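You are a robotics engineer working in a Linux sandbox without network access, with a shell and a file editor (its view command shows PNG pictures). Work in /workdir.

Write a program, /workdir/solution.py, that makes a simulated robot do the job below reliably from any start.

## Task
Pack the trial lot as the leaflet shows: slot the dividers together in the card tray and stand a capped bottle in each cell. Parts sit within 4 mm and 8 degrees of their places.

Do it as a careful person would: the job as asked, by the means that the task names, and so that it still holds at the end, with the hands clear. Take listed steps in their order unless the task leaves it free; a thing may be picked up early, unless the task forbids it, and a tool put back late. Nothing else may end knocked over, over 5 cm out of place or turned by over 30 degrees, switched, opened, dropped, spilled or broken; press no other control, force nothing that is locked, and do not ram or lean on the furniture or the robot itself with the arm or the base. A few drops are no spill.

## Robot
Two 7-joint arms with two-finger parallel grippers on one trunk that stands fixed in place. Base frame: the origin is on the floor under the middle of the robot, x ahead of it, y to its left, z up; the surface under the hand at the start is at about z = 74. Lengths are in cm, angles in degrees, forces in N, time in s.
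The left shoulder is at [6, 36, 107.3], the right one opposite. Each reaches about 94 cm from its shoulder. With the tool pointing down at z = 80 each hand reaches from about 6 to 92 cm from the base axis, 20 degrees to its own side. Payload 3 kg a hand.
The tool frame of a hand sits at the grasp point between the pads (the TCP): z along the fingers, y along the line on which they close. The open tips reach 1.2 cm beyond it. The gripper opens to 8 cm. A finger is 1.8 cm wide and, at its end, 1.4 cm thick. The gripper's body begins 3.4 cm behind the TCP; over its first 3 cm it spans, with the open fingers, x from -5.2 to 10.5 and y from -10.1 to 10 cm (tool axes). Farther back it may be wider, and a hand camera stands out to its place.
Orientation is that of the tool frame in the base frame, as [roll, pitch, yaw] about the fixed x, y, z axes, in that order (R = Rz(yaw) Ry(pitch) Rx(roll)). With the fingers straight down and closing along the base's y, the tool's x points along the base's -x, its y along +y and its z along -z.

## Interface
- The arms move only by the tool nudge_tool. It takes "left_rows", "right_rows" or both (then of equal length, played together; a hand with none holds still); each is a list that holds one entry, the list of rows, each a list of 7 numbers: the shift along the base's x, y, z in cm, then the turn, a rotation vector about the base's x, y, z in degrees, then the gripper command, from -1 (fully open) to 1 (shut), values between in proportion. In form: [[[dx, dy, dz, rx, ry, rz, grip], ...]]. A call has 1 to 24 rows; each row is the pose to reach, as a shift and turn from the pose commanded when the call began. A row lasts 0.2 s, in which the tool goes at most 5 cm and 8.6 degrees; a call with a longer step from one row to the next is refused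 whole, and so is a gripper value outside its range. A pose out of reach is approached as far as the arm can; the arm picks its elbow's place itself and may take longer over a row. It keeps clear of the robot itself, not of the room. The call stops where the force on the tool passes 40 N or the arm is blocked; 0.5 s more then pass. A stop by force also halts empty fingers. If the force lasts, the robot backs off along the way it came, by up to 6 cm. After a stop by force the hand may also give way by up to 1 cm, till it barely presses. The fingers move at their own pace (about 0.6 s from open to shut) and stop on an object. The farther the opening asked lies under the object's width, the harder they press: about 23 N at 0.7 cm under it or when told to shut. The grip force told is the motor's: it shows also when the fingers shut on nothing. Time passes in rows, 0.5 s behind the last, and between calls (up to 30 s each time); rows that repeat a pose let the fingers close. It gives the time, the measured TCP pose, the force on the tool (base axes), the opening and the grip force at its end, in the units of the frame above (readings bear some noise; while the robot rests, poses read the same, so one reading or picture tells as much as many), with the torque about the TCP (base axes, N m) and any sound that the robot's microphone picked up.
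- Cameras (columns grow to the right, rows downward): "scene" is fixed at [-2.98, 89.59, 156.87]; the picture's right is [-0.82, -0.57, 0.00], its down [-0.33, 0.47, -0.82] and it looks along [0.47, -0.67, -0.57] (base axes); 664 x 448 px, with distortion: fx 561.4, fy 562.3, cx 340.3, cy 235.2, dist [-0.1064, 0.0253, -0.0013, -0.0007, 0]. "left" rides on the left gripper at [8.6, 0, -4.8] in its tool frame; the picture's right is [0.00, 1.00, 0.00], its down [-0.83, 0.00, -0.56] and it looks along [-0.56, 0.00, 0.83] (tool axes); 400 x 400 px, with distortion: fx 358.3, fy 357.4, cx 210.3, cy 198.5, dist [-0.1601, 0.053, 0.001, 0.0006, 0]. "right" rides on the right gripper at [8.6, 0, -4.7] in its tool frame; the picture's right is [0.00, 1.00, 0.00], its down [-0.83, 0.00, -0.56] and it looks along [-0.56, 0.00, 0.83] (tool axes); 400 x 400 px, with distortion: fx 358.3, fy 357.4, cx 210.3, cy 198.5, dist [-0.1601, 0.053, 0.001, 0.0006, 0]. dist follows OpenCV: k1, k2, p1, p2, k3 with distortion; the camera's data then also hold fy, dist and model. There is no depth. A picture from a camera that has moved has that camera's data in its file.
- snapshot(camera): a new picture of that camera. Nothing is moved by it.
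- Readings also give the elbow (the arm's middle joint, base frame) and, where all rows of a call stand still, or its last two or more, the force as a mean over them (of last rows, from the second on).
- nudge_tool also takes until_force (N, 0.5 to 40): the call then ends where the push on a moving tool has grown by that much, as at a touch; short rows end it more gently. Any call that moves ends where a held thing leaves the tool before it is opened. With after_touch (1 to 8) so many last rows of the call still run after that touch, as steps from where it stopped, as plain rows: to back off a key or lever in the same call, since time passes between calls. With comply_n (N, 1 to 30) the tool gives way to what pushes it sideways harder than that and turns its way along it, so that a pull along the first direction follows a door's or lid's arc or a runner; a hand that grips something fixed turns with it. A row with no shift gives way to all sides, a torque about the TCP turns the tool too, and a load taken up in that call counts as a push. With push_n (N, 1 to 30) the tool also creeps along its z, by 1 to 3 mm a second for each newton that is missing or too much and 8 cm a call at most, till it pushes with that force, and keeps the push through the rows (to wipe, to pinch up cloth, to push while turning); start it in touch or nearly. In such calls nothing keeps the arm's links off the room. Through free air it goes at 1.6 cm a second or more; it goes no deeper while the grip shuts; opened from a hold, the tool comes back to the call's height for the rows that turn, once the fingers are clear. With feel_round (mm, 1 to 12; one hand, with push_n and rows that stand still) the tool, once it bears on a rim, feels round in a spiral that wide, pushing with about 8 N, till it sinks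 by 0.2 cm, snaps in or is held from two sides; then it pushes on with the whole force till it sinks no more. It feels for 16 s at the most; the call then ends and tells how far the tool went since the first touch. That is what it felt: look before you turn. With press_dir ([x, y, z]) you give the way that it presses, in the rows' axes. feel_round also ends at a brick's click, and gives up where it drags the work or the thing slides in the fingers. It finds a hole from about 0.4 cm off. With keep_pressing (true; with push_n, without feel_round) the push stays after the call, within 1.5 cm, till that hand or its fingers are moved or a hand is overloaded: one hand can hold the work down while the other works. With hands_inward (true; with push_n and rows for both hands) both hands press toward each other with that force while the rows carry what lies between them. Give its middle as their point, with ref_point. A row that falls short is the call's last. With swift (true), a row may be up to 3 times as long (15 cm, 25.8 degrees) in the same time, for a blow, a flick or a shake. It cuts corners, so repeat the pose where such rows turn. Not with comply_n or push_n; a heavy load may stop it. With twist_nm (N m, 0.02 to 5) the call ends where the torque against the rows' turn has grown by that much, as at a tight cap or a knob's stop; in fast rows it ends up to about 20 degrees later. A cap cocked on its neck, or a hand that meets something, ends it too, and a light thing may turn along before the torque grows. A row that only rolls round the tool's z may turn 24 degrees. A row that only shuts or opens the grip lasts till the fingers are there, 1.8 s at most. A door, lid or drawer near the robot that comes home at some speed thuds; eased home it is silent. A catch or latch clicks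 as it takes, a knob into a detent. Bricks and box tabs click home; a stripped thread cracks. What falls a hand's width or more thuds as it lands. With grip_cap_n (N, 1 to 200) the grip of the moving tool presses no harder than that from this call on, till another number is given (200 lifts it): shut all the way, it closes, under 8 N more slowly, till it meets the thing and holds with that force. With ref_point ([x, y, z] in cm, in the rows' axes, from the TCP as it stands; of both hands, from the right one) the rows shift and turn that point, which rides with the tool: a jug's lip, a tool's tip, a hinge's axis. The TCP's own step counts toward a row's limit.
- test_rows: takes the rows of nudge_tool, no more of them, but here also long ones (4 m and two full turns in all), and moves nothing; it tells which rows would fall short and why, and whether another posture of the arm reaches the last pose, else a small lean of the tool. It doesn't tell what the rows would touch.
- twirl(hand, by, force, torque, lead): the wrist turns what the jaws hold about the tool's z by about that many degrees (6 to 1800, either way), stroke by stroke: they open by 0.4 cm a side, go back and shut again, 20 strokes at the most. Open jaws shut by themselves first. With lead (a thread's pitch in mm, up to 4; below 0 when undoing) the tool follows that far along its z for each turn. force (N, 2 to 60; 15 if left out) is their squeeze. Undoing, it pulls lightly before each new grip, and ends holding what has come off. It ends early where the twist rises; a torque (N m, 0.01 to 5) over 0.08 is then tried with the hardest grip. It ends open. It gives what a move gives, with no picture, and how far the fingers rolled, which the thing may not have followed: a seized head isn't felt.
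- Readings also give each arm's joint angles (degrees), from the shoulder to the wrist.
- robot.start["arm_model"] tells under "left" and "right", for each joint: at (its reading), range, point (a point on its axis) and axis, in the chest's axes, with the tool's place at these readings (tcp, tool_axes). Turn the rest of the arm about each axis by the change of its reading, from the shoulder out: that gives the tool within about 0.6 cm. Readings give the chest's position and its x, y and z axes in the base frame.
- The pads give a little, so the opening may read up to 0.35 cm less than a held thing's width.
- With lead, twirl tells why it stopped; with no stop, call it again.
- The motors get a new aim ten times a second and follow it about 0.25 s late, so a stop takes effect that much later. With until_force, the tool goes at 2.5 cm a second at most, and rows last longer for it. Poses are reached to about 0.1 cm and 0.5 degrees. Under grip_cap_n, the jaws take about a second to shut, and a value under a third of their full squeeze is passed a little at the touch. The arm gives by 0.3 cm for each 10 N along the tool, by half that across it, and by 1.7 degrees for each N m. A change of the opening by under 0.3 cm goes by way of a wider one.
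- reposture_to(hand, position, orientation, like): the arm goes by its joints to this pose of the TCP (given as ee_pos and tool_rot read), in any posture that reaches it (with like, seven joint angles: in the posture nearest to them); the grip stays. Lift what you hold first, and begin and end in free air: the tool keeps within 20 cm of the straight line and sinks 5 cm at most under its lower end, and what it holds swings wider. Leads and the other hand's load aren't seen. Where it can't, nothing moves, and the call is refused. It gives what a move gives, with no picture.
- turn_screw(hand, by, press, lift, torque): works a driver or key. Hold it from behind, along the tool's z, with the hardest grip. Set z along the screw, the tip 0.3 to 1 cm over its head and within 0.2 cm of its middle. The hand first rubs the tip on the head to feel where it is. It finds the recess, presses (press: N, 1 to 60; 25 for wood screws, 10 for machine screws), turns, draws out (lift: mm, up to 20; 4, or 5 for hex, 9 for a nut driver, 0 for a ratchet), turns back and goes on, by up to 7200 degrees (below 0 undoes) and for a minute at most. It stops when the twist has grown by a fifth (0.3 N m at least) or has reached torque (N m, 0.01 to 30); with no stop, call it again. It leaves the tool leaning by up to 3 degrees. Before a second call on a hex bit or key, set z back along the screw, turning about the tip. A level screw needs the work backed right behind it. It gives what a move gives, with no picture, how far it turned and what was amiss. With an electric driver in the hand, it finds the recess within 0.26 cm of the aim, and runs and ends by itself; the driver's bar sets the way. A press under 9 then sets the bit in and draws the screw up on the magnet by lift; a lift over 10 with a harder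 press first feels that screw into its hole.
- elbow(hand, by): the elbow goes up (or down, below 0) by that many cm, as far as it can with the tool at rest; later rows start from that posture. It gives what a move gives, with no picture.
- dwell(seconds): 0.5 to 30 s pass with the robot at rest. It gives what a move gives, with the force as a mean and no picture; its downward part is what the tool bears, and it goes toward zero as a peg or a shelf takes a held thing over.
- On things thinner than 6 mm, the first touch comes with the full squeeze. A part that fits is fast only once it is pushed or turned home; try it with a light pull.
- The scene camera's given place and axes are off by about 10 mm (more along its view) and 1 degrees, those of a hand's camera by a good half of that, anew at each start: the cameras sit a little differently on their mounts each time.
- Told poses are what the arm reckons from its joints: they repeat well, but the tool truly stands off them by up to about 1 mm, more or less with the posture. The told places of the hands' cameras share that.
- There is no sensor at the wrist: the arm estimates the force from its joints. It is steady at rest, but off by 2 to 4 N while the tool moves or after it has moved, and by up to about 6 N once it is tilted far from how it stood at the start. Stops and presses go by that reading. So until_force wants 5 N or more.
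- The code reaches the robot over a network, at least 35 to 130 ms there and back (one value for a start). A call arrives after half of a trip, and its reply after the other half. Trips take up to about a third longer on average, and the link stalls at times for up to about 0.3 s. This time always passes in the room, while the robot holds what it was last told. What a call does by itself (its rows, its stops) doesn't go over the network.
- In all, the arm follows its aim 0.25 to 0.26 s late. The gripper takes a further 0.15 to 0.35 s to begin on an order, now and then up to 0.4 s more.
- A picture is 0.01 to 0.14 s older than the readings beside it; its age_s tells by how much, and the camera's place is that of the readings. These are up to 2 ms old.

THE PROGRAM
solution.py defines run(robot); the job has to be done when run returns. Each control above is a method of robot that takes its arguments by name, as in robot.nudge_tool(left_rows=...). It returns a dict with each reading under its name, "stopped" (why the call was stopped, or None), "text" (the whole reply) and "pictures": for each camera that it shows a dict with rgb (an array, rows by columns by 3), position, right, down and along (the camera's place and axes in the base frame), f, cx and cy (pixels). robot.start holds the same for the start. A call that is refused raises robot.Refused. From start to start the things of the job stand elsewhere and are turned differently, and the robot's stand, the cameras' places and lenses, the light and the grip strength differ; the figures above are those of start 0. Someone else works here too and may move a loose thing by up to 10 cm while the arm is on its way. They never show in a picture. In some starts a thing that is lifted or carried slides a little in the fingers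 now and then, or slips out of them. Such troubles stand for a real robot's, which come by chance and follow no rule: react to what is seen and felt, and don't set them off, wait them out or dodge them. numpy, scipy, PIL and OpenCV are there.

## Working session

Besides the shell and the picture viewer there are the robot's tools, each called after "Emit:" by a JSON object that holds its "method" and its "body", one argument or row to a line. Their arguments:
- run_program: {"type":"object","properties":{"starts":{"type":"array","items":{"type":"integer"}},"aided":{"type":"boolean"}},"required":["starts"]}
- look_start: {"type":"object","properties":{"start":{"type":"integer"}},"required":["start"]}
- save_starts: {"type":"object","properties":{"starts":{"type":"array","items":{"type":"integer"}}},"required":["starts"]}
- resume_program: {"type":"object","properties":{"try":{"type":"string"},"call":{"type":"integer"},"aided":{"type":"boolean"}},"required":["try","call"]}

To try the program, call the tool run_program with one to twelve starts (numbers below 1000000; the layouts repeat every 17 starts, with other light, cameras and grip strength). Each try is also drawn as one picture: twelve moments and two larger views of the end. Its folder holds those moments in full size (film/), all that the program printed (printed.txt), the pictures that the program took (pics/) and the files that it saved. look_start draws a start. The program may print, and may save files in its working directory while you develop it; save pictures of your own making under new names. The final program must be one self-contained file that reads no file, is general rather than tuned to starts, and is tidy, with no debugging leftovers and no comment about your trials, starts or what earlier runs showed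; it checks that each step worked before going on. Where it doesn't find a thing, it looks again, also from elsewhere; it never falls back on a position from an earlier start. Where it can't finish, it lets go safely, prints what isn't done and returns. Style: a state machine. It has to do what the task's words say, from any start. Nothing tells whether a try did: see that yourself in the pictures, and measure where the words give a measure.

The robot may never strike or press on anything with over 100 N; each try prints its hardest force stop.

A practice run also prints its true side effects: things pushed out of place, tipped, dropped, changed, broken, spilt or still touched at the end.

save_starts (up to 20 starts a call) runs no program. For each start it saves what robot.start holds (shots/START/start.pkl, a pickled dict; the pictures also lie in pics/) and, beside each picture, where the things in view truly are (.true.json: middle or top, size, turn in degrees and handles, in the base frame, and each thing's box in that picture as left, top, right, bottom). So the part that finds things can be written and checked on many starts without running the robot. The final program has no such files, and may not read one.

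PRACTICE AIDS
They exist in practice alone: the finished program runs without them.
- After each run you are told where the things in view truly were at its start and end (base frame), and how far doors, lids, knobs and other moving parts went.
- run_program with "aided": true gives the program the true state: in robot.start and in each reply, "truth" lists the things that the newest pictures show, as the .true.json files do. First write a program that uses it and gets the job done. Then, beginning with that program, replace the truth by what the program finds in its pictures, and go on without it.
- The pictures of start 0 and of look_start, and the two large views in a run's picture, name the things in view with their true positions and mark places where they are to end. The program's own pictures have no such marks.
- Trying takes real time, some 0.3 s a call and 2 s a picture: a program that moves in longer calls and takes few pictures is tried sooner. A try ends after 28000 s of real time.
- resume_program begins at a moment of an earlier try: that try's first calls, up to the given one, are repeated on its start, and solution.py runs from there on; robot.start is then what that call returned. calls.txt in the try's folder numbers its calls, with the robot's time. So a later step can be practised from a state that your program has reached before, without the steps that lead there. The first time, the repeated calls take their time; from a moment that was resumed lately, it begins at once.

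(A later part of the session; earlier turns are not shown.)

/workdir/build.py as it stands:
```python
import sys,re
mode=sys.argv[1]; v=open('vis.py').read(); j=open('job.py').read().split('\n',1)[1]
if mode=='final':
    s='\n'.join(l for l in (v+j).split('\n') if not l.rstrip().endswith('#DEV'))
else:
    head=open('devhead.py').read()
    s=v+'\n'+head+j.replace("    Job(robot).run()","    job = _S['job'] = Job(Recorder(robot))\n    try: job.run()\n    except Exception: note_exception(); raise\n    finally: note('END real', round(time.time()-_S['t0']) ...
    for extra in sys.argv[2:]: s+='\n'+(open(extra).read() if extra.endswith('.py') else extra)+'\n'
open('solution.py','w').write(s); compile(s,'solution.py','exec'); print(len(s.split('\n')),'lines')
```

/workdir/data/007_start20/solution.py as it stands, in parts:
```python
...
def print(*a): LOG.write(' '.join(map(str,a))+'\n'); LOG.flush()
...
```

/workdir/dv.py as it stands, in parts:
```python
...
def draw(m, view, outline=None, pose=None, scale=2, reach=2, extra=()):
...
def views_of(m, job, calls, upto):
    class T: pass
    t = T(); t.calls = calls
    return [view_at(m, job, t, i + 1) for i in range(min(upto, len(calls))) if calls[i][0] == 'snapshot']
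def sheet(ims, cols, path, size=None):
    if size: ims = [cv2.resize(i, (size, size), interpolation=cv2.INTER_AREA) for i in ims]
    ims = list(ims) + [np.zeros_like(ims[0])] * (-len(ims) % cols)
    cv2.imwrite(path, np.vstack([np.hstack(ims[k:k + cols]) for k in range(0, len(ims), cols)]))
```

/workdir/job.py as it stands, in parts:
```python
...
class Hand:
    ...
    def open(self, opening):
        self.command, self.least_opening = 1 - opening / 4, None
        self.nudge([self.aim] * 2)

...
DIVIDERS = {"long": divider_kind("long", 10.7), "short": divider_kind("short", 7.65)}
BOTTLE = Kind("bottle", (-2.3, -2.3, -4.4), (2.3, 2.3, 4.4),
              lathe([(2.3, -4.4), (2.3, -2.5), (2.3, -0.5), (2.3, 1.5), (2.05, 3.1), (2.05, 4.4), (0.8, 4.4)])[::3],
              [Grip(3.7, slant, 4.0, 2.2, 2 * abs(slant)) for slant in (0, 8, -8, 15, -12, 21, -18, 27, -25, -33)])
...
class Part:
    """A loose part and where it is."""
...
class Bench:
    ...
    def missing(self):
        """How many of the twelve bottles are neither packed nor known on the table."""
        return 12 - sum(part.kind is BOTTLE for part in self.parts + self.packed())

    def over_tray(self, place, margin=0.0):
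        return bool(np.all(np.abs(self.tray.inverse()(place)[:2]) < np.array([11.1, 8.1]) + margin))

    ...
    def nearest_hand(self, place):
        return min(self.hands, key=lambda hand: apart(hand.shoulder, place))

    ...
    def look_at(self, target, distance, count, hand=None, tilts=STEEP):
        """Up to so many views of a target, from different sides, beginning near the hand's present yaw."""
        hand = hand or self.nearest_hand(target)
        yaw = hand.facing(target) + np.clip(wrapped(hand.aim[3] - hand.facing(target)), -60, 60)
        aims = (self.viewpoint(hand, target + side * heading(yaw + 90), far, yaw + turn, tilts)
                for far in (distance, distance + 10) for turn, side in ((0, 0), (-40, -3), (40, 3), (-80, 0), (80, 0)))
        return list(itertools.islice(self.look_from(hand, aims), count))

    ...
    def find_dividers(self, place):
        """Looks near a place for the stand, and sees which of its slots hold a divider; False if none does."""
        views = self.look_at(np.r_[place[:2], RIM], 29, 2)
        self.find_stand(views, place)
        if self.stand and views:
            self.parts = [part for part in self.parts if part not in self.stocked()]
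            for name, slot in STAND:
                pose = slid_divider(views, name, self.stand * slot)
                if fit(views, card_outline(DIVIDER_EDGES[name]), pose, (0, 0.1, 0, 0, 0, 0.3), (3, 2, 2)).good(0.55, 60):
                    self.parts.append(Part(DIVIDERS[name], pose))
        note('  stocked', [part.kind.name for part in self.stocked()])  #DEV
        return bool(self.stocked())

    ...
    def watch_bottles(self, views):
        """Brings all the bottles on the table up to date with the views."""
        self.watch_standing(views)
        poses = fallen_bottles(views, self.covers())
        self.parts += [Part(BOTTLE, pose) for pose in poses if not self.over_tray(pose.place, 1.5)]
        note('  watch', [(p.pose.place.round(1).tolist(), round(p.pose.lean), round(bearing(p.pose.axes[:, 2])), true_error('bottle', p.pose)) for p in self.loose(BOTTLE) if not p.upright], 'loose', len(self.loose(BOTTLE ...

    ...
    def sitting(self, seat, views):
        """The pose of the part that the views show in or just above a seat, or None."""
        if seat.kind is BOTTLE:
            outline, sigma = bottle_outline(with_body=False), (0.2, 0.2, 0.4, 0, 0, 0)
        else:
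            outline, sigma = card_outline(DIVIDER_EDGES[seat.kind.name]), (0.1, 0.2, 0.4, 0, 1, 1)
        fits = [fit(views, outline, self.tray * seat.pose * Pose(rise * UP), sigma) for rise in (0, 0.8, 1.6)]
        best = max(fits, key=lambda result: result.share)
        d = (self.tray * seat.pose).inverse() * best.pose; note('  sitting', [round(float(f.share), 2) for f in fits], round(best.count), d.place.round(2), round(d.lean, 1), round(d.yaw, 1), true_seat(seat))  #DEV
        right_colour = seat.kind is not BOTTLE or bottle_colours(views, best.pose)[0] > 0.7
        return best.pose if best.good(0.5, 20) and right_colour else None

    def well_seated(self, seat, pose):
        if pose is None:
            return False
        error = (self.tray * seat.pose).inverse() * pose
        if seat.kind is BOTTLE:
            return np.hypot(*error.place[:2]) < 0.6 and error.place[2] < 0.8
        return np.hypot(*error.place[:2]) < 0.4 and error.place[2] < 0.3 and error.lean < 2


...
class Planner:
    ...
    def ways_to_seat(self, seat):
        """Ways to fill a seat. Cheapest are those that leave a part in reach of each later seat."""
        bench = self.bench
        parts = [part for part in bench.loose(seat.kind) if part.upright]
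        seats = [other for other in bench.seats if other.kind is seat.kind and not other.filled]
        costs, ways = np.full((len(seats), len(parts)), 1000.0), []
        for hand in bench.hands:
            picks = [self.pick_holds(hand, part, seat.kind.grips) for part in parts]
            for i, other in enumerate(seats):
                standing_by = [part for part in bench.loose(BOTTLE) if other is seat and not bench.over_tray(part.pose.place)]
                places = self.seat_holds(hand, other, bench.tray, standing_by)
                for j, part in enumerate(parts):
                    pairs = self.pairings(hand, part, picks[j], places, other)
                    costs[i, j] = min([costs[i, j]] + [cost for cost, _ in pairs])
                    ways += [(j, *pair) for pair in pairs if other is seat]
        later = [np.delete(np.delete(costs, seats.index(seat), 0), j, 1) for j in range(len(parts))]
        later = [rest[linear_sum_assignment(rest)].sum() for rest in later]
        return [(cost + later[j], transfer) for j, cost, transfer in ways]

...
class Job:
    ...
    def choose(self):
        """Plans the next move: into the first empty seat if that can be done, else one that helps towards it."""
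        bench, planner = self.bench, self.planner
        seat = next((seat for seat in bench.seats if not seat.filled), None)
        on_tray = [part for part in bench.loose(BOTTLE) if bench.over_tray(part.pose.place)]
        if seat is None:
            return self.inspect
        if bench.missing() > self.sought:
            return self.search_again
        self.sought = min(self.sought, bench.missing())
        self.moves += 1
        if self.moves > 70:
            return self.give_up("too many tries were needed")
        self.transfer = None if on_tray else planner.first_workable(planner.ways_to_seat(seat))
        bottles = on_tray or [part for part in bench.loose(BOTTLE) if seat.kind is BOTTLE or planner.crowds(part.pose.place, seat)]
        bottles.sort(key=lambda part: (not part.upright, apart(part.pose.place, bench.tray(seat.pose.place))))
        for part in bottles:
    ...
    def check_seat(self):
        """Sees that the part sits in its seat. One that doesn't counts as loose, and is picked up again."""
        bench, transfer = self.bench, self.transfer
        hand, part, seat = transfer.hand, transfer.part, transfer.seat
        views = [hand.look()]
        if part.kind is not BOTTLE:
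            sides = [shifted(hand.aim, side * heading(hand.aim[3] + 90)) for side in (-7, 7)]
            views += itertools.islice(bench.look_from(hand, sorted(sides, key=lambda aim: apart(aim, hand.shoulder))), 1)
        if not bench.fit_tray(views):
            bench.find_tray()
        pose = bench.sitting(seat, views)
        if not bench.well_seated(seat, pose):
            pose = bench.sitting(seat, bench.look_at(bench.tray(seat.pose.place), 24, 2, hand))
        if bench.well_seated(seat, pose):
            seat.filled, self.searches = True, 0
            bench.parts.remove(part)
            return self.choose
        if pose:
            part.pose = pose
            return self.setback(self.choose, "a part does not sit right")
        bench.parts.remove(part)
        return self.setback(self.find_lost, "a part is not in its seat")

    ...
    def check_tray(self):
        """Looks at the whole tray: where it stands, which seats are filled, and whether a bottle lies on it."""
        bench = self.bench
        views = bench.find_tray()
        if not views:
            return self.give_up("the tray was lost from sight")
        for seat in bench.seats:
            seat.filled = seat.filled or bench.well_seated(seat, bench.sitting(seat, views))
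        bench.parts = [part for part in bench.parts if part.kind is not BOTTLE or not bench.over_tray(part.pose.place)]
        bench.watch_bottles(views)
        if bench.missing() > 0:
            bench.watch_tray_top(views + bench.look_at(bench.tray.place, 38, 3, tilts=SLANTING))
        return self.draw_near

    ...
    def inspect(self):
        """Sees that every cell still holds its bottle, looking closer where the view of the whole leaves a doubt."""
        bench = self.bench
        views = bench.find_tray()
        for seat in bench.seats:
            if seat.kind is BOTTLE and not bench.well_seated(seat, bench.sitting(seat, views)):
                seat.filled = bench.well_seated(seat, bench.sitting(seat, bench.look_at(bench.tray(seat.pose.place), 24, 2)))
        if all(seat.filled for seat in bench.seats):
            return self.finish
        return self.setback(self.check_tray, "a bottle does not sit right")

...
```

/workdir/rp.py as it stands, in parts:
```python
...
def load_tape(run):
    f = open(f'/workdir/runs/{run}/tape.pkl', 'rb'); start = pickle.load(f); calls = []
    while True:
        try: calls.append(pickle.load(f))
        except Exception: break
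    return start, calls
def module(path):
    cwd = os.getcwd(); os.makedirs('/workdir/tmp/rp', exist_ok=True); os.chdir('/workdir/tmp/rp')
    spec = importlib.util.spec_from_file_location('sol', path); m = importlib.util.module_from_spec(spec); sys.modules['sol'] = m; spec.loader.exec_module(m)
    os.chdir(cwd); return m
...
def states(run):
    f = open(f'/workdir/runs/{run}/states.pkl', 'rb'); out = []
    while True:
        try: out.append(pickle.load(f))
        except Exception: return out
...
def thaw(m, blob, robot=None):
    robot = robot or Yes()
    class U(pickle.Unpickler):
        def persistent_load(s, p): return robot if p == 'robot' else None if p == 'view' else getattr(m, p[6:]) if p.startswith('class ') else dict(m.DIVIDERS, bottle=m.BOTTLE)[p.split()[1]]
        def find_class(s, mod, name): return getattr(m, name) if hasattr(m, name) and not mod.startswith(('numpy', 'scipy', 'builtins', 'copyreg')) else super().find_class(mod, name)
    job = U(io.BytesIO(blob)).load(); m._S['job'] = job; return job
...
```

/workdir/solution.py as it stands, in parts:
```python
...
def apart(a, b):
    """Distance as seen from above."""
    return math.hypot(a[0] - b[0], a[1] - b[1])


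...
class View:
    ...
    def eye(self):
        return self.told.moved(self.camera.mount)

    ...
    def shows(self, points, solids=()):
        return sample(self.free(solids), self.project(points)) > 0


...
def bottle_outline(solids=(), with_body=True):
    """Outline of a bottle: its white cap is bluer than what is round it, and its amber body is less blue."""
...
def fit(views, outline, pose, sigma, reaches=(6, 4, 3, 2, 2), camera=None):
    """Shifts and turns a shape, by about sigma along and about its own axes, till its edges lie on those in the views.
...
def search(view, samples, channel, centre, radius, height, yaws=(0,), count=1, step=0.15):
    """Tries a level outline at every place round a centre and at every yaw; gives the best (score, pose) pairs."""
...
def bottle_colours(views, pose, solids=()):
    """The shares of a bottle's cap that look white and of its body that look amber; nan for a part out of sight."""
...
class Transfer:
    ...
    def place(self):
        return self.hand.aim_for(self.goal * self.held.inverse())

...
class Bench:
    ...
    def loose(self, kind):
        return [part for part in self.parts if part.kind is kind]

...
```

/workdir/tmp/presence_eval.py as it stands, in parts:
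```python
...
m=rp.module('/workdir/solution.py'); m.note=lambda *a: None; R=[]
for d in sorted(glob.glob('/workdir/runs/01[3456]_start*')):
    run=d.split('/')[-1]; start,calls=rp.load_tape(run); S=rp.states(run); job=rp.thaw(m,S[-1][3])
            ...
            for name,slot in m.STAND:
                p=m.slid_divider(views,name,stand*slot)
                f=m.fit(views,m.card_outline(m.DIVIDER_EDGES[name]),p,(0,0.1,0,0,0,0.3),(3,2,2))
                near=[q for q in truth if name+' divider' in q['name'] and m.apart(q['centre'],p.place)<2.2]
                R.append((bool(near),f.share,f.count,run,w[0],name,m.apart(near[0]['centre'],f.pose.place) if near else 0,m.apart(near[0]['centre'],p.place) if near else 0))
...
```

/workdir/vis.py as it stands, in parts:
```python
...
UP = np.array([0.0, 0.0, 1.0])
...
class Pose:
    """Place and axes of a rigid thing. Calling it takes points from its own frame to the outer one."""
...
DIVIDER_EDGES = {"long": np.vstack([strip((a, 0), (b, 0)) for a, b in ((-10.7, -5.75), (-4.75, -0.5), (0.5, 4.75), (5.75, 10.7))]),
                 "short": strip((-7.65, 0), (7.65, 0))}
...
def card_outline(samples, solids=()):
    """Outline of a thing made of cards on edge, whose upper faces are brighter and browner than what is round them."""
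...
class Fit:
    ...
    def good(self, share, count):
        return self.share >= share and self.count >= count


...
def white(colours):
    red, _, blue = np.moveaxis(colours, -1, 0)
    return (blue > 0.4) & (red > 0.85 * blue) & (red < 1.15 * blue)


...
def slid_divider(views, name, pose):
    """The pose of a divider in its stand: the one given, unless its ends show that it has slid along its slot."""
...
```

```bash
cd /workdir && cat > tmp/t12.py <<'E'
import sys; sys.path.insert(0,'/workdir')
import rp, dv, numpy as np, cv2
m=rp.module('/workdir/solution.py'); m.note=lambda *a: None
run=sys.argv[1]; start,calls=rp.load_tape(run); S=rp.states(run)
A=[s for s in S if s[2]=='choose']; job=rp.thaw(m,A[0][3]); j1=rp.thaw(m,A[1][3])
p0=[p.pose.place for p in job.bench.loose(m.BOTTLE)]
pose=[p.pose for p in j1.bench.loose(m.BOTTLE) if min(m.apart(p.pose.place,q) for q in p0)>2][0]; print(pose.place)
views=dv.views_of(m,job,calls,A[1][0]); ims=[]
for k,v in enumerate(views):
    if v.shows(pose(m.CAP_CORE)).mean()>0.05:
        f=m.fit([v],m.bottle_outline(),pose,(0.5,0.5,0.1,0.5,0.5,0),(9,6,4,3,2,2))
        sc=m.search(v,m.CAP_EDGES,m.BLUE,pose.place,2,82.8,step=0.2)[0]
        print(k,v.eye.place.round(0),v.shows(pose(m.CAP_CORE)).mean().round(2),round(f.share,2),np.round(m.bottle_colours([v],pose),2),round(sc[0],2)); ims.append(dv.draw(m,v,m.bottle_outline(),f.pose,1))
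dv.sheet(ims[:8],4,'tmp/a.png')
E
python3 tmp/t12.py 017_start3; grep -h 'bottles' runs/01[3-7]_start*/log.txt | awk '{print $NF}' | sort | uniq -c; grep 'bottles' runs/01[3-7]_start*/log.txt | grep -v 'bottles 12' | cut -c1-40; awk '$1>=181 && $1<=235' runs/017_start12/log.txt | grep -v ' pic \|sitting\|slid' | cut -c1-170
```

```text
[ 60.73110257 -22.35555711  78.40933848]
7 [ 39. -27. 117.] 1.0 0.69 [0.22 0.68] 1.0
8 [ 39.  -7. 117.] 1.0 0.72 [0.78 0.78] 0.92
9 [ 58.  -7. 114.] 0.17 0.87 [nan nan] 0.43
35 [ 44. -32. 117.] 1.0 0.76 [1.  0.6] 1.0
36 [ 44. -12. 117.] 1.0 0.77 [1.   0.75] 1.0
43 [ 69.  20. 114.] 1.0 0.79 [1. 1.] 0.99
47 [ 34.   3. 118.] 0.89 0.7 [1.   0.87] 0.61
52 [ 35. -23. 117.] 1.0 0.68 [0.17 0.7 ] 1.0
54 [ 54.  -3. 114.] 0.17 0.68 [ nan 0.95] 0.41
55 [ 54. -23. 114.] 1.0 0.8 [ 1. nan] 1.0
60 [ 70.  18. 110.] 0.94 0.73 [1. 1.] 0.6
     12 11
     42 12
runs/013_start14/log.txt: 124.5 leaflet 
runs/013_start3/log.txt: 127.5 leaflet 7
runs/013_start3/log.txt: 174.3 leaflet 7
runs/014_start4/log.txt: 125.2 leaflet 7
runs/014_start4/log.txt: 165.5 leaflet 7
runs/014_start7/log.txt: 122.1 leaflet 7
runs/015_start14/log.txt: 124.6 leaflet 
runs/015_start7/log.txt: 122.9 leaflet 7
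runs/016_start4/log.txt: 127.6 leaflet 7
runs/016_start4/log.txt: 168.4 leaflet 7
runs/017_start3/log.txt: 128.4 leaflet 7
runs/017_start3/log.txt: 172.2 leaflet 7
 181.7 fit_tray 0.99 675 [-0.16  0.05] -0.0 <err [-0.02 -0.02 -0.  ] 0.3>
 181.7   watch [] loose 12 packed 0
 181.7 STATE draw_near
 181.7 STATE choose
 181.7 PLAN 0 left long seat [ 0.   0.  -0.9] [71.4, 36.7, 79.8, -74.4, -0.0, 0.0] [60.0, 9.5, 79.4, 3.3, -0.0, 0.0]
 181.7 STATE approach
 188.4   sight [0.99, 0.99] False [ 0.01 -0.    0.  ] 0.0 <err [ 0.05 -0.05  0.05] -0.4>
 190.1   sight [0.93, 0.93] False [-0.01  0.    0.  ] 0.0 <err [ 0.04 -0.05  0.05] -0.4>
 190.1 STATE grasp
 194.6   gripped 0.28 [ 0.02 -0.02 -0.02 -0.28  0.1   0.1 ]
 194.6 STATE lift
 197.6 STATE carry
 201.4   pads 1.0 [-0.   -0.08  0.  ]
 201.4 fit_tray 0.89 189 [ 0.01 -0.01] -0.01 <err [-0.   -0.02 -0.  ] 0.3>
 201.4 STATE lower
 203.3   entry [-0.   -0.01  7.98  0.1   0.   -0.  ] <err [ 0.04 -0.11  0.03] 0.4>
 205.5     TEXT left [60.1  9.5 85.3  3.4  0.1 -0.1] [-1.4, -0.4, 1.6] 0.28 ["stopped in row 8 (left hand): the force on the tool changed by as much as was asked; the com
 206.7     TEXT left [60.   9.6 85.3  3.4  0.1 -0. ] [-1.3, 0.2, 2.3] 0.28 ["stopped in row 3 (left hand): the force on the tool changed by as much as was asked; the comm
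 206.7   lowered 6.04 [-0.01  0.    5.89  0.1   0.1  -0.  ]
 208.9 SETBACK put_back a part does not go into its place
 208.9 STATE put_back
 208.9 STATE carry
 212.7 STATE lower
 214.3   entry [ 0.04  0.02  8.03 -0.18 -0.1  -0.2 ] <err [-0.02 -0.03  0.08] 0.4>
 218.5     TEXT left [ 71.6  36.6  81.6 -74.6  -0.1  -0.2] [-0.2, -1.9, -0.1] 0.28 ["stopped in row 18 (left hand): the force on the tool changed by as much as was asked;
 220.4     TEXT left [ 71.4  36.7  79.8 -74.1  -0.3   0.3] [-1.9, 0.0, 1.0] 0.28 ["stopped in row 6 (left hand): the force on the tool changed by as much as was asked; th
 220.4   lowered 0.21 [-0.09  0.07  0.03  0.32 -0.3   0.3 ]
 220.4 STATE release
 229.1 stand 1.0 0.99 [64.54 34.72 80.76] -74.4
 229.1   stocked ['short', 'short', 'short', 'long']
 229.1 STATE check_tray
```

View /workdir/tmp/a.png

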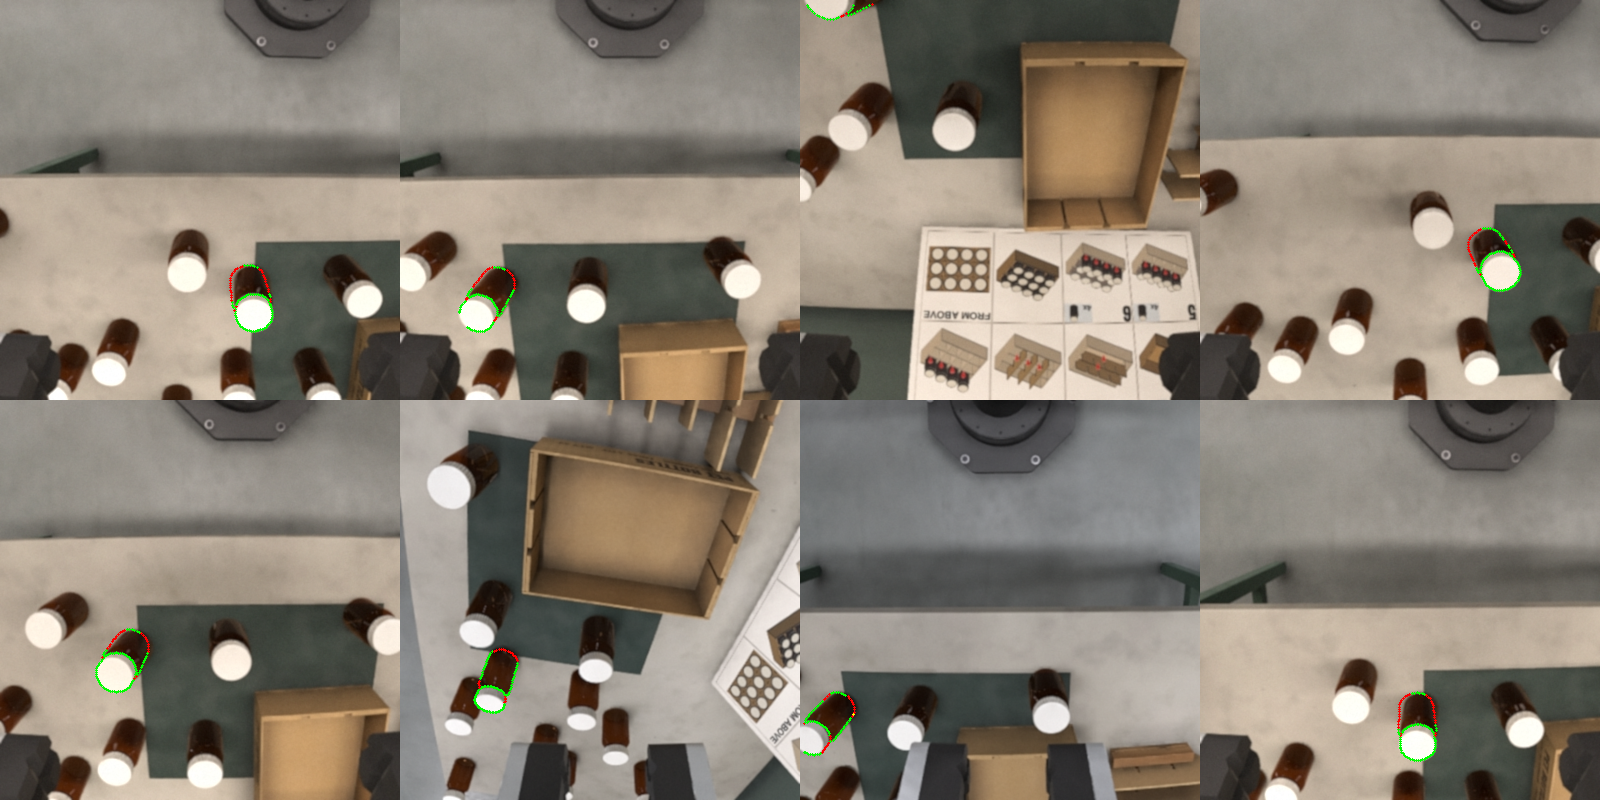

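```bash
cd /workdir && python3 - <<'E'
def rep(a,b):
    global s
    assert s.count(a)==1,(a,s.count(a)); s=s.replace(a,b)
s=open('vis.py').read()
rep('''    return (blue > 0.4) & (red > 0.85 * blue) & (red < 1.15 * blue)
''','''    return (blue > 0.4) & (red > 0.85 * blue) & (red < 1.15 * blue) | (blue > 1.2)      # glare hides the true hue
''')
open('vis.py','w').write(s)
s=open('job.py').read()
rep('''                pose = slid_divider(views, name, self.stand * slot)
                if fit(views, card_outline(DIVIDER_EDGES[name]), pose, (0, 0.1, 0, 0, 0, 0.3), (3, 2, 2)).good(0.55, 60):
                    self.parts.append(Part(DIVIDERS[name], pose))
''','''                outline = card_outline(DIVIDER_EDGES[name])
                result = fit(views, outline, self.stand * slot, (0, 0.2, 0, 0, 0, 0.5), (8, 5, 3, 2, 2))
                result = fit(views, outline, slid_divider(views, name, result.pose), (0, 0.1, 0, 0, 0, 0.3), (3, 2))
                if result.good(0.55, 60):
                    self.parts.append(Part(DIVIDERS[name], result.pose))
''')
rep('''        fits = [fit(views, outline, self.tray * seat.pose * Pose(rise * UP), sigma) for rise in (0, 0.8, 1.6)]
''','''        fits = [fit(views, outline, self.tray * seat.pose * Pose(rise * UP), sigma) for rise in rises]
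''')
rep('''            outline, sigma = bottle_outline(with_body=False), (0.2, 0.2, 0.4, 0, 0, 0)
        else:
            outline, sigma = card_outline(DIVIDER_EDGES[seat.kind.name]), (0.1, 0.2, 0.4, 0, 1, 1)
''','''            outline, sigma, rises = bottle_outline(with_body=False), (0.2, 0.2, 0.4, 0, 0, 0), (0, 0.8, 1.6)
        else:
            outline, sigma = card_outline(DIVIDER_EDGES[seat.kind.name]), (0.1, 0.2, 0.4, 0, 1, 1)
            rises = (0, 0.8, 1.6, 2.8, 4.0)
''')
rep('''    def well_seated(self, seat, pose):''','''    def examine(self, seat, hand=None):
        """As sitting, from new close views on either side of the seat, which show how deep the part lies."""
        pose = self.tray * seat.pose
        hand = hand or self.nearest_hand(pose.place)
        views = [view for side in (-5, 5) for view in self.look_at(pose((0, side, 0)), 24, 1, hand)]
        return self.sitting(seat, views)

    def well_seated(self, seat, pose):''')
rep('''            pose = bench.sitting(seat, bench.look_at(bench.tray(seat.pose.place), 24, 2, hand))
''','''            pose = bench.examine(seat, hand)
''')
rep('''                seat.filled = bench.well_seated(seat, bench.sitting(seat, bench.look_at(bench.tray(seat.pose.place), 24, 2)))
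''','''                seat.filled = bench.well_seated(seat, bench.examine(seat))
''')
rep('''        for seat in bench.seats:
            seat.filled = seat.filled or bench.well_seated(seat, bench.sitting(seat, views))
        bench.parts = [part for part in bench.parts if part.kind is not BOTTLE or not bench.over_tray(part.pose.place)]
''','''        bench.parts = [part for part in bench.parts if not bench.over_tray(part.pose.place)]
        for seat in bench.seats:
            if not seat.filled and bench.sitting(seat, views):
                pose = bench.examine(seat)
                seat.filled = bench.well_seated(seat, pose)
                if pose and not seat.filled:
                    bench.parts.append(Part(seat.kind, pose))
''')
rep('''        parts = [part for part in bench.loose(seat.kind) if part.upright]
''','''        parts = [part for part in bench.loose(seat.kind) if part.upright]
        parts = [part for part in parts if bench.over_tray(part.pose.place)] or parts       # one that sticks halfway
''')
open('job.py','w').write(s)
s=open('tmp/presence_eval.py').read()
rep('''                p=m.slid_divider(views,name,stand*slot)
                f=m.fit(views,m.card_outline(m.DIVIDER_EDGES[name]),p,(0,0.1,0,0,0,0.3),(3,2,2))
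''','''                o=m.card_outline(m.DIVIDER_EDGES[name]); p=m.slid_divider(views,name,m.fit(views,o,stand*slot,(0,0.2,0,0,0,0.5),(8,5,3,2,2)).pose)
                f=m.fit(views,o,p,(0,0.1,0,0,0,0.3),(3,2))
''')
rep("01[3456]_","01[34567]_")
open('tmp/presence_eval.py','w').write(s)
E
python3 build.py dev; python3 tmp/presence_eval.py; cat > tmp/t14.py <<'E'
import sys,time; sys.path.insert(0,'/workdir')
import rp, dv, numpy as np
m=rp.module('/workdir/solution.py'); m.note=lambda *a: None
for run in sys.argv[1:]:
    start,calls=rp.load_tape(run); S=rp.states(run); k=[i for i,s in enumerate(S) if s[2]=='find_parts'][0]
    job=rp.thaw(m,S[k+1][3]); views=dv.views_of(m,job,calls,S[k][0]); b=job.bench
    b.parts=[p for p in b.parts if p.kind is not m.BOTTLE]; b.watch_bottles(views); print(run,len(b.loose(m.BOTTLE)),flush=True)
E
python3 tmp/t14.py 013_start14 013_start3 014_start4 014_start7 015_start14 015_start7 016_start4 017_start3 016_start2 016_start13 017_start9 017_start8
```

```text
1745 lines
present 452
   0.62 143 017_start3 441.9 long 0.18
   0.65 146 015_start6 223.3 long 0.16
   0.65 107 015_start5 399.6 short 0.53
   0.67 125 017_start1 174.4 long 0.07
   0.68 112 017_start4 1660.5 short 0.02
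   0.69 113 017_start4 1425.9 short 0.12
   0.69 114 017_start4 751.4 short 0.04
   0.69 114 017_start4 1606.0 short 0.09
   0.69 114 017_start4 1782.4 short 0.09
   0.7 114 017_start4 1906.2 short 0.04
absent 263
   0.46 45 015_start12 371.0 short
   0.45 56 015_start12 371.0 short
   0.4 50 016_start2 303.7 short
   0.36 58 017_start4 520.0 short
   0.35 58 017_start4 874.5 short
   0.35 57 017_start4 925.6 short
   0.35 57 017_start4 1425.9 short
   0.34 57 017_start4 1552.2 short
   0.34 56 017_start4 1782.4 short
   0.34 56 015_start0 278.9 short
[[0.07 0.07]
 [0.12 0.12]
 [0.31 0.31]
 [1.54 1.54]]
013_start14 12
013_start3 12
014_start4 12
014_start7 12
015_start14 12
015_start7 12
016_start4 12
017_start3 12
016_start2 12
016_start13 12
017_start9 12
017_start8 12
```

```bash
cd /workdir && python3 - <<'E'
s=open('job.py').read()
a='''        if bench.missing() > self.sought:
'''
assert s.count(a)==1
s=s.replace(a,'''        if bench.missing() > self.sought or not bench.loose(seat.kind):
''')
open('job.py','w').write(s)
E
awk '$1>=229 && $1<=330' runs/017_start12/log.txt | grep -v ' pic \|sitting\|slid' | cut -c1-230 | head -50; grep -h 'left the tool' runs/017*/log.txt | cut -c1-200
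```

```text
 229.1 stand 1.0 0.99 [64.54 34.72 80.76] -74.4
 229.1   stocked ['short', 'short', 'short', 'long']
 229.1 STATE check_tray
 235.2 fit_tray 0.98 677 [-0.15  0.  ] -0.01 <err [-0.01 -0.03 -0.  ] 0.3>
 235.2   fallen [36.   6.4 76.4] 91 0.29 34 [0.89 0.92]
 235.2   watch [] loose 12 packed 0
 235.2 STATE draw_near
 235.2 STATE choose
 235.2 INJECT stand [ 0.9 -7.8  0. ] 2
 235.2 PLAN 1 left long seat [ 0.   0.  -0.9] [64.1, 34.0, 79.9, -72.2, -0.0, 0.0] [60.3, 4.2, 79.4, 3.3, -0.0, 0.0]
 235.2 STATE approach
 240.9   sight [0.1, 0.59] False [0.54 0.18 0.  ] 0.0 <err [-6.76 -2.65  0.16] -0.4>
 240.9 SETBACK find_moved a part is not where it was seen
 240.9 STATE find_moved
 247.3 stand 1.0 0.99 [64.5  34.72 80.68] -74.4
 247.3   stocked ['short', 'short', 'short', 'long']
 247.3 STATE choose
 247.3 PLAN 1 left long seat [ 0.   0.  -0.9] [71.4, 36.7, 79.8, -74.4, -0.0, 0.0] [60.3, 4.2, 79.4, 3.3, -0.0, 0.0]
 247.3 STATE approach
 251.4   sight [0.99, 0.99] False [-0.    0.07  0.  ] 0.0 <err [ 0.03 -0.07  0.08] -0.1>
 253.2   sight [0.88, 0.88] False [0.01 0.01 0.  ] 0.0 <err [ 0.05 -0.06  0.08] -0.1>
 253.2 STATE grasp
 257.5   gripped 0.28 [-0.03  0.04  0.01  0.17 -0.3   0.3 ]
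 257.5 STATE lift
 260.5 STATE carry
 264.0     TEXT left [60.4  4.4 93.5  3.3  0.   0.2] [-0.4, -1.3, -0.2] 0.0 ['stopped in row 15 (left hand): the held thing left the tool; the commanded pose is now the measured one']
 264.0 SETBACK find_lost parts keep slipping from the fingers
 264.0 STATE find_lost
 278.7   watch [] loose 12 packed 0
 285.0 stand 1.0 1.0 [64.5  34.71 80.65] -74.3
 285.0   stocked ['short', 'short', 'short']
 285.0 STATE check_tray
 291.0 fit_tray 0.69 630 [-0.18 -0.1 ] 0.01 <err [-0.03  0.01 -0.  ] 0.3>
 291.0   watch [] loose 12 packed 0
 291.0 STATE draw_near
 291.0 STATE choose
 291.0 STATE search_again
 329.9   watch [] loose 12 packed 0
 264.0     TEXT left [60.4  4.4 93.5  3.3  0.   0.2] [-0.4, -1.3, -0.2] 0.0 ['stopped in row 15 (left hand): the held thing left the tool; the commanded pose is now the measured one']
```

```bash
cd /workdir && python3 build.py dev tmp/inj_div.py
```

```text
1780 lines
```

Emit:
{"method": "run_program", "body": {
  "starts": [1,3,4,7,8,9,14],
  "aided": true
}}

```text
start 1: the program ran to its end; ended at 374 s after 257 calls; force stops 0; side effects: none; picture: runs/018_start1/film.png
truly, at the start (base frame, cm): card tray middle [62.9, 11.4, 77.4], turned -90.0 degrees; short divider middle [50.8, 37.6, 77.7], turned -80.0 degrees; short divider middle [54.4, 38.3, 77.7], turned -80.0 degrees; short divider middle [57.9, 38.9, 77.7], turned -80.0 degrees; long divider middle [61.5, 39.5, 77.7], turned -80.0 degrees; long divider middle [65.0, 40.1, 77.7], turned -80.0 degrees; capped bottle middle [48.5, 18.2, 78.5], turned -148.0 degrees; capped bottle middle [61.7, -12.3, 78.4], turned -23.0 degrees; capped bottle middle [51.3, -35.1, 78.4], turned 139.0 degrees; capped bottle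 middle [47.5, -3.9, 78.4], turned 158.0 degrees; capped bottle middle [85.7, -23.8, 78.4], turned -116.0 degrees; capped bottle middle [65.2, -25.8, 78.4], turned -66.0 degrees; capped bottle middle [68.4, -37.4, 78.4], turned -100.0 degrees; capped bottle middle [53.2, -15.5, 78.4], turned -84.0 degrees; capped bottle middle [73.1, -23.3, 78.4], turned 35.0 degrees; capped bottle middle [80.5, 4.7, 78.4], turned -84.0 degrees
truly, at the end (base frame, cm): card tray middle [63.1, 11.4, 77.4], turned -90.0 degrees; short divider middle [63.0, 6.1, 77.5], turned 0.0 degrees; short divider middle [63.1, 11.3, 77.5], turned -180.0 degrees; short divider middle [63.1, 16.6, 77.5], turned 0.0 degrees; long divider middle [60.4, 11.4, 77.5], turned -90.0 degrees; long divider middle [65.7, 11.4, 77.5], turned -90.0 degrees; capped bottle middle [48.5, 18.2, 78.5], turned -148.0 degrees; capped bottle middle [61.7, -12.3, 78.4], turned -23.0 degrees; capped bottle middle [51.3, -35.1, 78.4], turned 139.0 degrees; capped bottle middle [47.5, -3.9, 78.4], turned 158.0 degrees; capped bottle middle [85.7, -23.8, 78.4], turned -116.0 degrees; capped bottle middle [65.2, -25.8, 78.4], turned -66.0 degrees; capped bottle middle [68.4, -37.4, 78.4], turned -100.0 degrees; capped bottle middle [53.2, -15.5, 78.4], turned -84.0 degrees; capped bottle middle [73.1, -23.3, 78.4], turned 35.0 degrees; capped bottle middle [80.5, 4.7, 78.4], turned -84.0 degrees
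Not done, as None. Still to be packed: bottle, bottle, bottle, bottle, bottle, bottle, bottle, bottle, bottle, bottle, bottle, bottle.

start 3: the program ran to its end; ended at 402 s after 281 calls; force stops 0; side effects: none; picture: runs/018_start3/film.png
truly, at the start (base frame, cm): card tray middle [78.4, 2.6, 77.4], turned -178.0 degrees; short divider middle [69.6, 23.5, 77.7], turned -88.0 degrees; short divider middle [73.2, 23.6, 77.7], turned -88.0 degrees; short divider middle [76.8, 23.7, 77.7], turned -88.0 degrees; long divider middle [80.4, 23.9, 77.7], turned -88.0 degrees; long divider middle [84.0, 24.0, 77.7], turned -88.0 degrees; capped bottle middle [56.9, 7.5, 78.6], turned 17.0 degrees; capped bottle middle [52.8, -55.9, 78.4], turned 167.0 degrees; capped bottle middle [60.9, -21.7, 78.6], turned -155.0 degrees; capped bottle middle [69.2, -39.1, 78.4], turned -139.0 degrees; capped bottle middle [90.3, -47.6, 78.4], turned -75.0 degrees; capped bottle middle [55.9, -29.4, 78.4], turned 152.0 degrees; capped bottle middle [74.0, -12.5, 78.6], turned 179.0 degrees; capped bottle middle [59.4, -9.6, 78.6], turned -162.0 degrees; capped bottle middle [73.9, -23.2, 78.5], turned 10.0 degrees; capped bottle middle [80.7, -31.9, 78.4], turned -83.0 degrees
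truly, at the end (base frame, cm): card tray middle [74.9, 3.9, 77.4], turned -178.0 degrees; short divider middle [69.6, 3.7, 77.5], turned -88.0 degrees; short divider middle [74.9, 3.8, 77.5], turned -89.0 degrees; short divider middle [80.1, 4.0, 77.5], turned -88.0 degrees; long divider middle [74.9, 6.5, 77.5], turned 1.0 degrees; long divider middle [75.0, 1.3, 77.5], turned 2.0 degrees; capped bottle middle [56.9, 7.5, 78.6], turned 17.0 degrees; capped bottle middle [52.8, -55.9, 78.4], turned 167.0 degrees; capped bottle middle [60.9, -21.7, 78.6], turned -155.0 degrees; capped bottle middle [69.2, -39.1, 78.4], turned -139.0 degrees; capped bottle middle [90.3, -47.6, 78.4], turned -75.0 degrees; capped bottle middle [55.9, -29.4, 78.4], turned 152.0 degrees; capped bottle middle [74.0, -12.5, 78.6], turned 179.0 degrees; capped bottle middle [59.4, -9.6, 78.6], turned -162.0 degrees; capped bottle middle [73.9, -23.2, 78.5], turned 10.0 degrees; capped bottle middle [80.7, -31.9, 78.4], turned -83.0 degrees
Not done, as None. Still to be packed: bottle, bottle, bottle, bottle, bottle, bottle, bottle, bottle, bottle, bottle, bottle, bottle.

start 4: the program ran to its end; ended at 431 s after 293 calls; force stops 0; side effects: none; picture: runs/018_start4/film.png
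truly, at the start (base frame, cm): card tray middle [51.7, 0.5, 77.4], turned -120.0 degrees; short divider middle [34.2, 28.3, 77.7], turned -83.0 degrees; short divider middle [37.8, 28.8, 77.7], turned -83.0 degrees; short divider middle [41.3, 29.2, 77.7], turned -83.0 degrees; long divider middle [44.9, 29.7, 77.7], turned -83.0 degrees; long divider middle [48.5, 30.1, 77.7], turned -83.0 degrees; capped bottle middle [43.9, -25.2, 78.4], turned -134.0 degrees; capped bottle middle [33.8, -35.2, 78.4], turned -71.0 degrees; capped bottle middle [32.0, -12.5, 78.4], turned 161.0 degrees; capped bottle middle [62.4, -32.1, 78.4], turned 61.0 degrees; capped bottle middle [34.2, -25.9, 78.4], turned -169.0 degrees; capped bottle middle [53.8, -18.4, 78.6], turned 9.0 degrees; capped bottle middle [63.9, -47.3, 78.4], turned 134.0 degrees; capped bottle middle [54.9, -40.0, 78.4], turned -111.0 degrees; capped bottle middle [35.2, -44.0, 78.4], turned -55.0 degrees; capped bottle middle [81.3, -32.8, 78.4], turned -161.0 degrees
truly, at the end (base frame, cm): card tray middle [51.5, 0.6, 77.4], turned -119.0 degrees; short divider middle [54.1, 5.2, 77.5], turned -30.0 degrees; short divider middle [49.0, -4.0, 77.5], turned -29.0 degrees; short divider middle [51.5, 0.6, 77.5], turned -30.0 degrees; long divider middle [49.3, 1.9, 77.5], turned -119.0 degrees; long divider middle [53.9, -0.6, 77.5], turned -119.0 degrees; capped bottle middle [40.8, -55.2, 78.4], turned -88.0 degrees; capped bottle middle [43.9, -25.2, 78.4], turned -134.0 degrees; capped bottle middle [33.8, -35.2, 78.4], turned -71.0 degrees; capped bottle middle [32.0, -12.5, 78.4], turned 161.0 degrees; capped bottle middle [62.4, -32.1, 78.4], turned 61.0 degrees; capped bottle middle [34.2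, -25.9, 78.4], turned -169.0 degrees; capped bottle middle [53.8, -18.4, 78.6], turned 9.0 degrees; capped bottle middle [63.9, -47.3, 78.4], turned 134.0 degrees; capped bottle middle [54.9, -40.0, 78.4], turned -111.0 degrees; capped bottle middle [35.2, -44.0, 78.4], turned -55.0 degrees
Not done, as None. Still to be packed: bottle, bottle, bottle, bottle, bottle, bottle, bottle, bottle, bottle, bottle, bottle, bottle.

start 7: the program ran to its end; ended at 364 s after 264 calls; force stops 0; side effects: none; picture: runs/018_start7/film.png
truly, at the start (base frame, cm): card tray middle [57.0, 3.4, 77.4], turned 91.0 degrees; short divider middle [44.2, 25.1, 77.7], turned -65.0 degrees; short divider middle [47.5, 26.6, 77.7], turned -65.0 degrees; short divider middle [50.7, 28.1, 77.7], turned -65.0 degrees; long divider middle [54.0, 29.6, 77.7], turned -65.0 degrees; long divider middle [57.3, 31.1, 77.7], turned -65.0 degrees; capped bottle middle [38.0, 6.9, 78.4], turned -28.0 degrees; capped bottle middle [50.0, -31.2, 78.4], turned -99.0 degrees; capped bottle middle [41.2, -23.0, 78.4], turned -96.0 degrees; capped bottle middle [41.6, -6.8, 78.6], turned 180.0 degrees; capped bottle middle [56.0, -19.4, 78.4], turned 176.0 degrees; capped bottle middle [61.4, -39.1, 78.4], turned 114.0 degrees; capped bottle middle [48.0, -21.1, 78.4], turned -97.0 degrees; capped bottle middle [40.0, -35.8, 78.4], turned 39.0 degrees; capped bottle middle [70.2, -20.4, 78.4], turned -94.0 degrees; capped bottle middle [46.0, -47.1, 78.4], turned -55.0 degrees
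truly, at the end (base frame, cm): card tray middle [57.1, 3.4, 77.4], turned 91.0 degrees; short divider middle [57.2, -1.9, 77.5], turned 1.0 degrees; short divider middle [57.1, 3.4, 77.5], turned 2.0 degrees; short divider middle [57.0, 8.6, 77.5], turned 1.0 degrees; long divider middle [54.5, 3.3, 77.5], turned -89.0 degrees; long divider middle [59.7, 3.5, 77.5], turned -89.0 degrees; capped bottle middle [38.0, 6.9, 78.4], turned -28.0 degrees; capped bottle middle [50.0, -31.2, 78.4], turned -99.0 degrees; capped bottle middle [41.2, -23.0, 78.4], turned -96.0 degrees; capped bottle middle [41.6, -6.8, 78.6], turned 180.0 degrees; capped bottle middle [56.0, -19.4, 78.4], turned 176.0 degrees; capped bottle middle [61.4, -39.1, 78.4], turned 114.0 degrees; capped bottle middle [48.0, -21.1, 78.4], turned -97.0 degrees; capped bottle middle [40.0, -35.8, 78.4], turned 39.0 degrees; capped bottle middle [70.2, -20.4, 78.4], turned -94.0 degrees; capped bottle middle [46.0, -47.1, 78.4], turned -55.0 degrees
Not done, as None. Still to be packed: bottle, bottle, bottle, bottle, bottle, bottle, bottle, bottle, bottle, bottle, bottle, bottle.

start 8: the program ran to its end; ended at 491 s after 345 calls; force stops 0; side effects: none; picture: runs/018_start8/film.png
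truly, at the start (base frame, cm): card tray middle [60.8, 9.5, 77.4], turned -113.0 degrees; short divider middle [51.5, 33.8, 77.7], turned -57.0 degrees; short divider middle [54.5, 35.8, 77.7], turned -57.0 degrees; long divider middle [57.5, 37.7, 77.7], turned -57.0 degrees; long divider middle [60.5, 39.7, 77.7], turned -57.0 degrees; capped bottle middle [40.2, 11.8, 78.4], turned -82.0 degrees; capped bottle middle [45.3, -30.4, 78.4], turned 151.0 degrees; capped bottle middle [61.9, -28.1, 78.4], turned -88.0 degrees; capped bottle middle [48.9, -16.4, 78.4], turned 33.0 degrees; capped bottle middle [59.7, -20.2, 78.4], turned 155.0 degrees; capped bottle middle [51.9, -40.9, 78.4], turned 61.0 degrees; capped bottle middle [56.7, -10.1, 78.6], turned 176.0 degrees; capped bottle middle [42.4, -44.8, 78.4], turned 6.0 degrees; capped bottle middle [70.7, -39.4, 78.4], turned -23.0 degrees; capped bottle middle [76.9, -13.3, 78.4], turned 31.0 degrees; capped bottle middle [69.3, -28.2, 78.4], turned 0.0 degrees
truly, at the end (base frame, cm): card tray middle [61.1, 9.2, 77.4], turned -114.0 degrees; short divider middle [59.1, 4.5, 77.5], turned -23.0 degrees; short divider middle [61.2, 9.3, 77.5], turned -23.0 degrees; short divider middle [63.2, 14.1, 77.5], turned -23.0 degrees; long divider middle [58.8, 10.3, 77.5], turned -113.0 degrees; long divider middle [63.6, 8.2, 77.5], turned -114.0 degrees; capped bottle middle [40.2, 11.8, 78.4], turned -82.0 degrees; capped bottle middle [45.3, -30.4, 78.4], turned 151.0 degrees; capped bottle middle [61.9, -28.1, 78.4], turned -88.0 degrees; capped bottle middle [48.9, -16.4, 78.4], turned 33.0 degrees; capped bottle middle [59.7, -20.2, 78.4], turned 155.0 degrees; capped bottle middle [51.9, -40.9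, 78.4], turned 61.0 degrees; capped bottle middle [56.7, -10.1, 78.6], turned 176.0 degrees; capped bottle middle [42.4, -44.8, 78.4], turned 6.0 degrees; capped bottle middle [70.7, -39.4, 78.4], turned -23.0 degrees; capped bottle middle [76.9, -13.3, 78.4], turned 31.0 degrees
Not done, as None. Still to be packed: bottle, bottle, bottle, bottle, bottle, bottle, bottle, bottle, bottle, bottle, bottle, bottle.

start 9: the program ran to its end; ended at 353 s after 257 calls; force stops 0; side effects: none; picture: runs/018_start9/film.png
truly, at the start (base frame, cm): card tray middle [57.1, 11.6, 77.4], turned 89.0 degrees; short divider middle [58.4, 43.9, 77.7], turned -94.0 degrees; short divider middle [62.0, 43.6, 77.7], turned -94.0 degrees; short divider middle [65.6, 43.4, 77.7], turned -94.0 degrees; long divider middle [69.2, 43.2, 77.7], turned -94.0 degrees; long divider middle [72.8, 42.9, 77.7], turned -94.0 degrees; capped bottle middle [42.1, -9.1, 78.4], turned 128.0 degrees; capped bottle middle [43.4, 10.2, 78.5], turned 12.0 degrees; capped bottle middle [50.8, -34.8, 78.4], turned -1.0 degrees; capped bottle middle [81.1, -26.6, 78.4], turned 155.0 degrees; capped bottle middle [71.5, -21.1, 78.4], turned 26.0 degrees; capped bottle middle [42.3, -17.2, 78.4], turned -165.0 degrees; capped bottle middle [75.6, 19.0, 78.4], turned -162.0 degrees; capped bottle middle [51.0, -16.8, 78.4], turned 35.0 degrees; capped bottle middle [67.3, -33.7, 78.4], turned 85.0 degrees; capped bottle middle [78.6, -7.9, 78.4], turned -46.0 degrees
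truly, at the end (base frame, cm): card tray middle [57.3, 11.5, 77.4], turned 89.0 degrees; short divider middle [57.4, 16.7, 77.5], turned 0.0 degrees; short divider middle [57.3, 11.6, 77.5], turned -1.0 degrees; short divider middle [57.2, 6.2, 77.5], turned -1.0 degrees; long divider middle [54.7, 11.5, 77.5], turned -91.0 degrees; long divider middle [59.9, 11.5, 77.5], turned -91.0 degrees; capped bottle middle [42.1, -9.1, 78.4], turned 128.0 degrees; capped bottle middle [43.4, 10.2, 78.5], turned 12.0 degrees; capped bottle middle [50.8, -34.8, 78.4], turned -1.0 degrees; capped bottle middle [71.5, -21.1, 78.4], turned 26.0 degrees; capped bottle middle [42.3, -17.2, 78.4], turned -165.0 degrees; capped bottle middle [75.6, 19.0, 78.4], turned -162.0 degrees; capped bottle middle [51.0, -16.8, 78.4], turned 35.0 degrees; capped bottle middle [67.3, -33.7, 78.4], turned 85.0 degrees; capped bottle middle [78.6, -7.9, 78.4], turned -46.0 degrees; capped bottle middle [42.4, -30.9, 78.4], turned -178.0 degrees
Not done, as None. Still to be packed: bottle, bottle, bottle, bottle, bottle, bottle, bottle, bottle, bottle, bottle, bottle, bottle.

start 14: the program ran to its end; ended at 368 s after 260 calls; force stops 0; side effects: none; picture: runs/018_start14/film.png
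truly, at the start (base frame, cm): card tray middle [58.9, -2.7, 77.4], turned -97.0 degrees; short divider middle [45.4, 25.2, 77.7], turned -54.0 degrees; short divider middle [48.4, 27.3, 77.7], turned -54.0 degrees; short divider middle [51.3, 29.4, 77.7], turned -54.0 degrees; long divider middle [54.2, 31.4, 77.7], turned -54.0 degrees; long divider middle [57.1, 33.5, 77.7], turned -54.0 degrees; capped bottle middle [40.2, -11.0, 78.4], turned -148.0 degrees; capped bottle middle [62.2, -26.8, 78.4], turned 64.0 degrees; capped bottle middle [45.0, -36.1, 78.4], turned 127.0 degrees; capped bottle middle [73.2, -54.3, 78.4], turned 73.0 degrees; capped bottle middle [45.8, -53.7, 78.4], turned 122.0 degrees; capped bottle middle [56.6, -37.4, 78.4], turned -179.0 degrees; capped bottle middle [75.9, -0.7, 78.4], turned 67.0 degrees; capped bottle middle [43.3, -19.6, 78.4], turned -29.0 degrees; capped bottle middle [53.8, -28.7, 78.4], turned 75.0 degrees; capped bottle middle [76.2, -8.7, 78.4], turned -169.0 degrees
truly, at the end (base frame, cm): card tray middle [59.0, -2.7, 77.4], turned -97.0 degrees; short divider middle [58.4, -7.9, 77.5], turned -7.0 degrees; short divider middle [59.0, -2.8, 77.5], turned -7.0 degrees; short divider middle [59.7, 2.5, 77.5], turned -6.0 degrees; long divider middle [56.4, -2.4, 77.5], turned -97.0 degrees; long divider middle [61.6, -3.0, 77.5], turned -97.0 degrees; capped bottle middle [40.2, -11.0, 78.4], turned -148.0 degrees; capped bottle middle [62.2, -26.8, 78.4], turned 64.0 degrees; capped bottle middle [45.0, -36.1, 78.4], turned 127.0 degrees; capped bottle middle [73.2, -54.3, 78.4], turned 73.0 degrees; capped bottle middle [45.8, -53.7, 78.4], turned 122.0 degrees; capped bottle middle [56.6, -37.4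, 78.4], turned -179.0 degrees; capped bottle middle [75.9, -0.7, 78.4], turned 67.0 degrees; capped bottle middle [43.3, -19.6, 78.4], turned -29.0 degrees; capped bottle middle [53.8, -28.7, 78.4], turned 75.0 degrees; capped bottle middle [76.2, -8.7, 78.4], turned -169.0 degrees
Not done, as None. Still to be packed: bottle, bottle, bottle, bottle, bottle, bottle, bottle, bottle, bottle, bottle, bottle, bottle.
```

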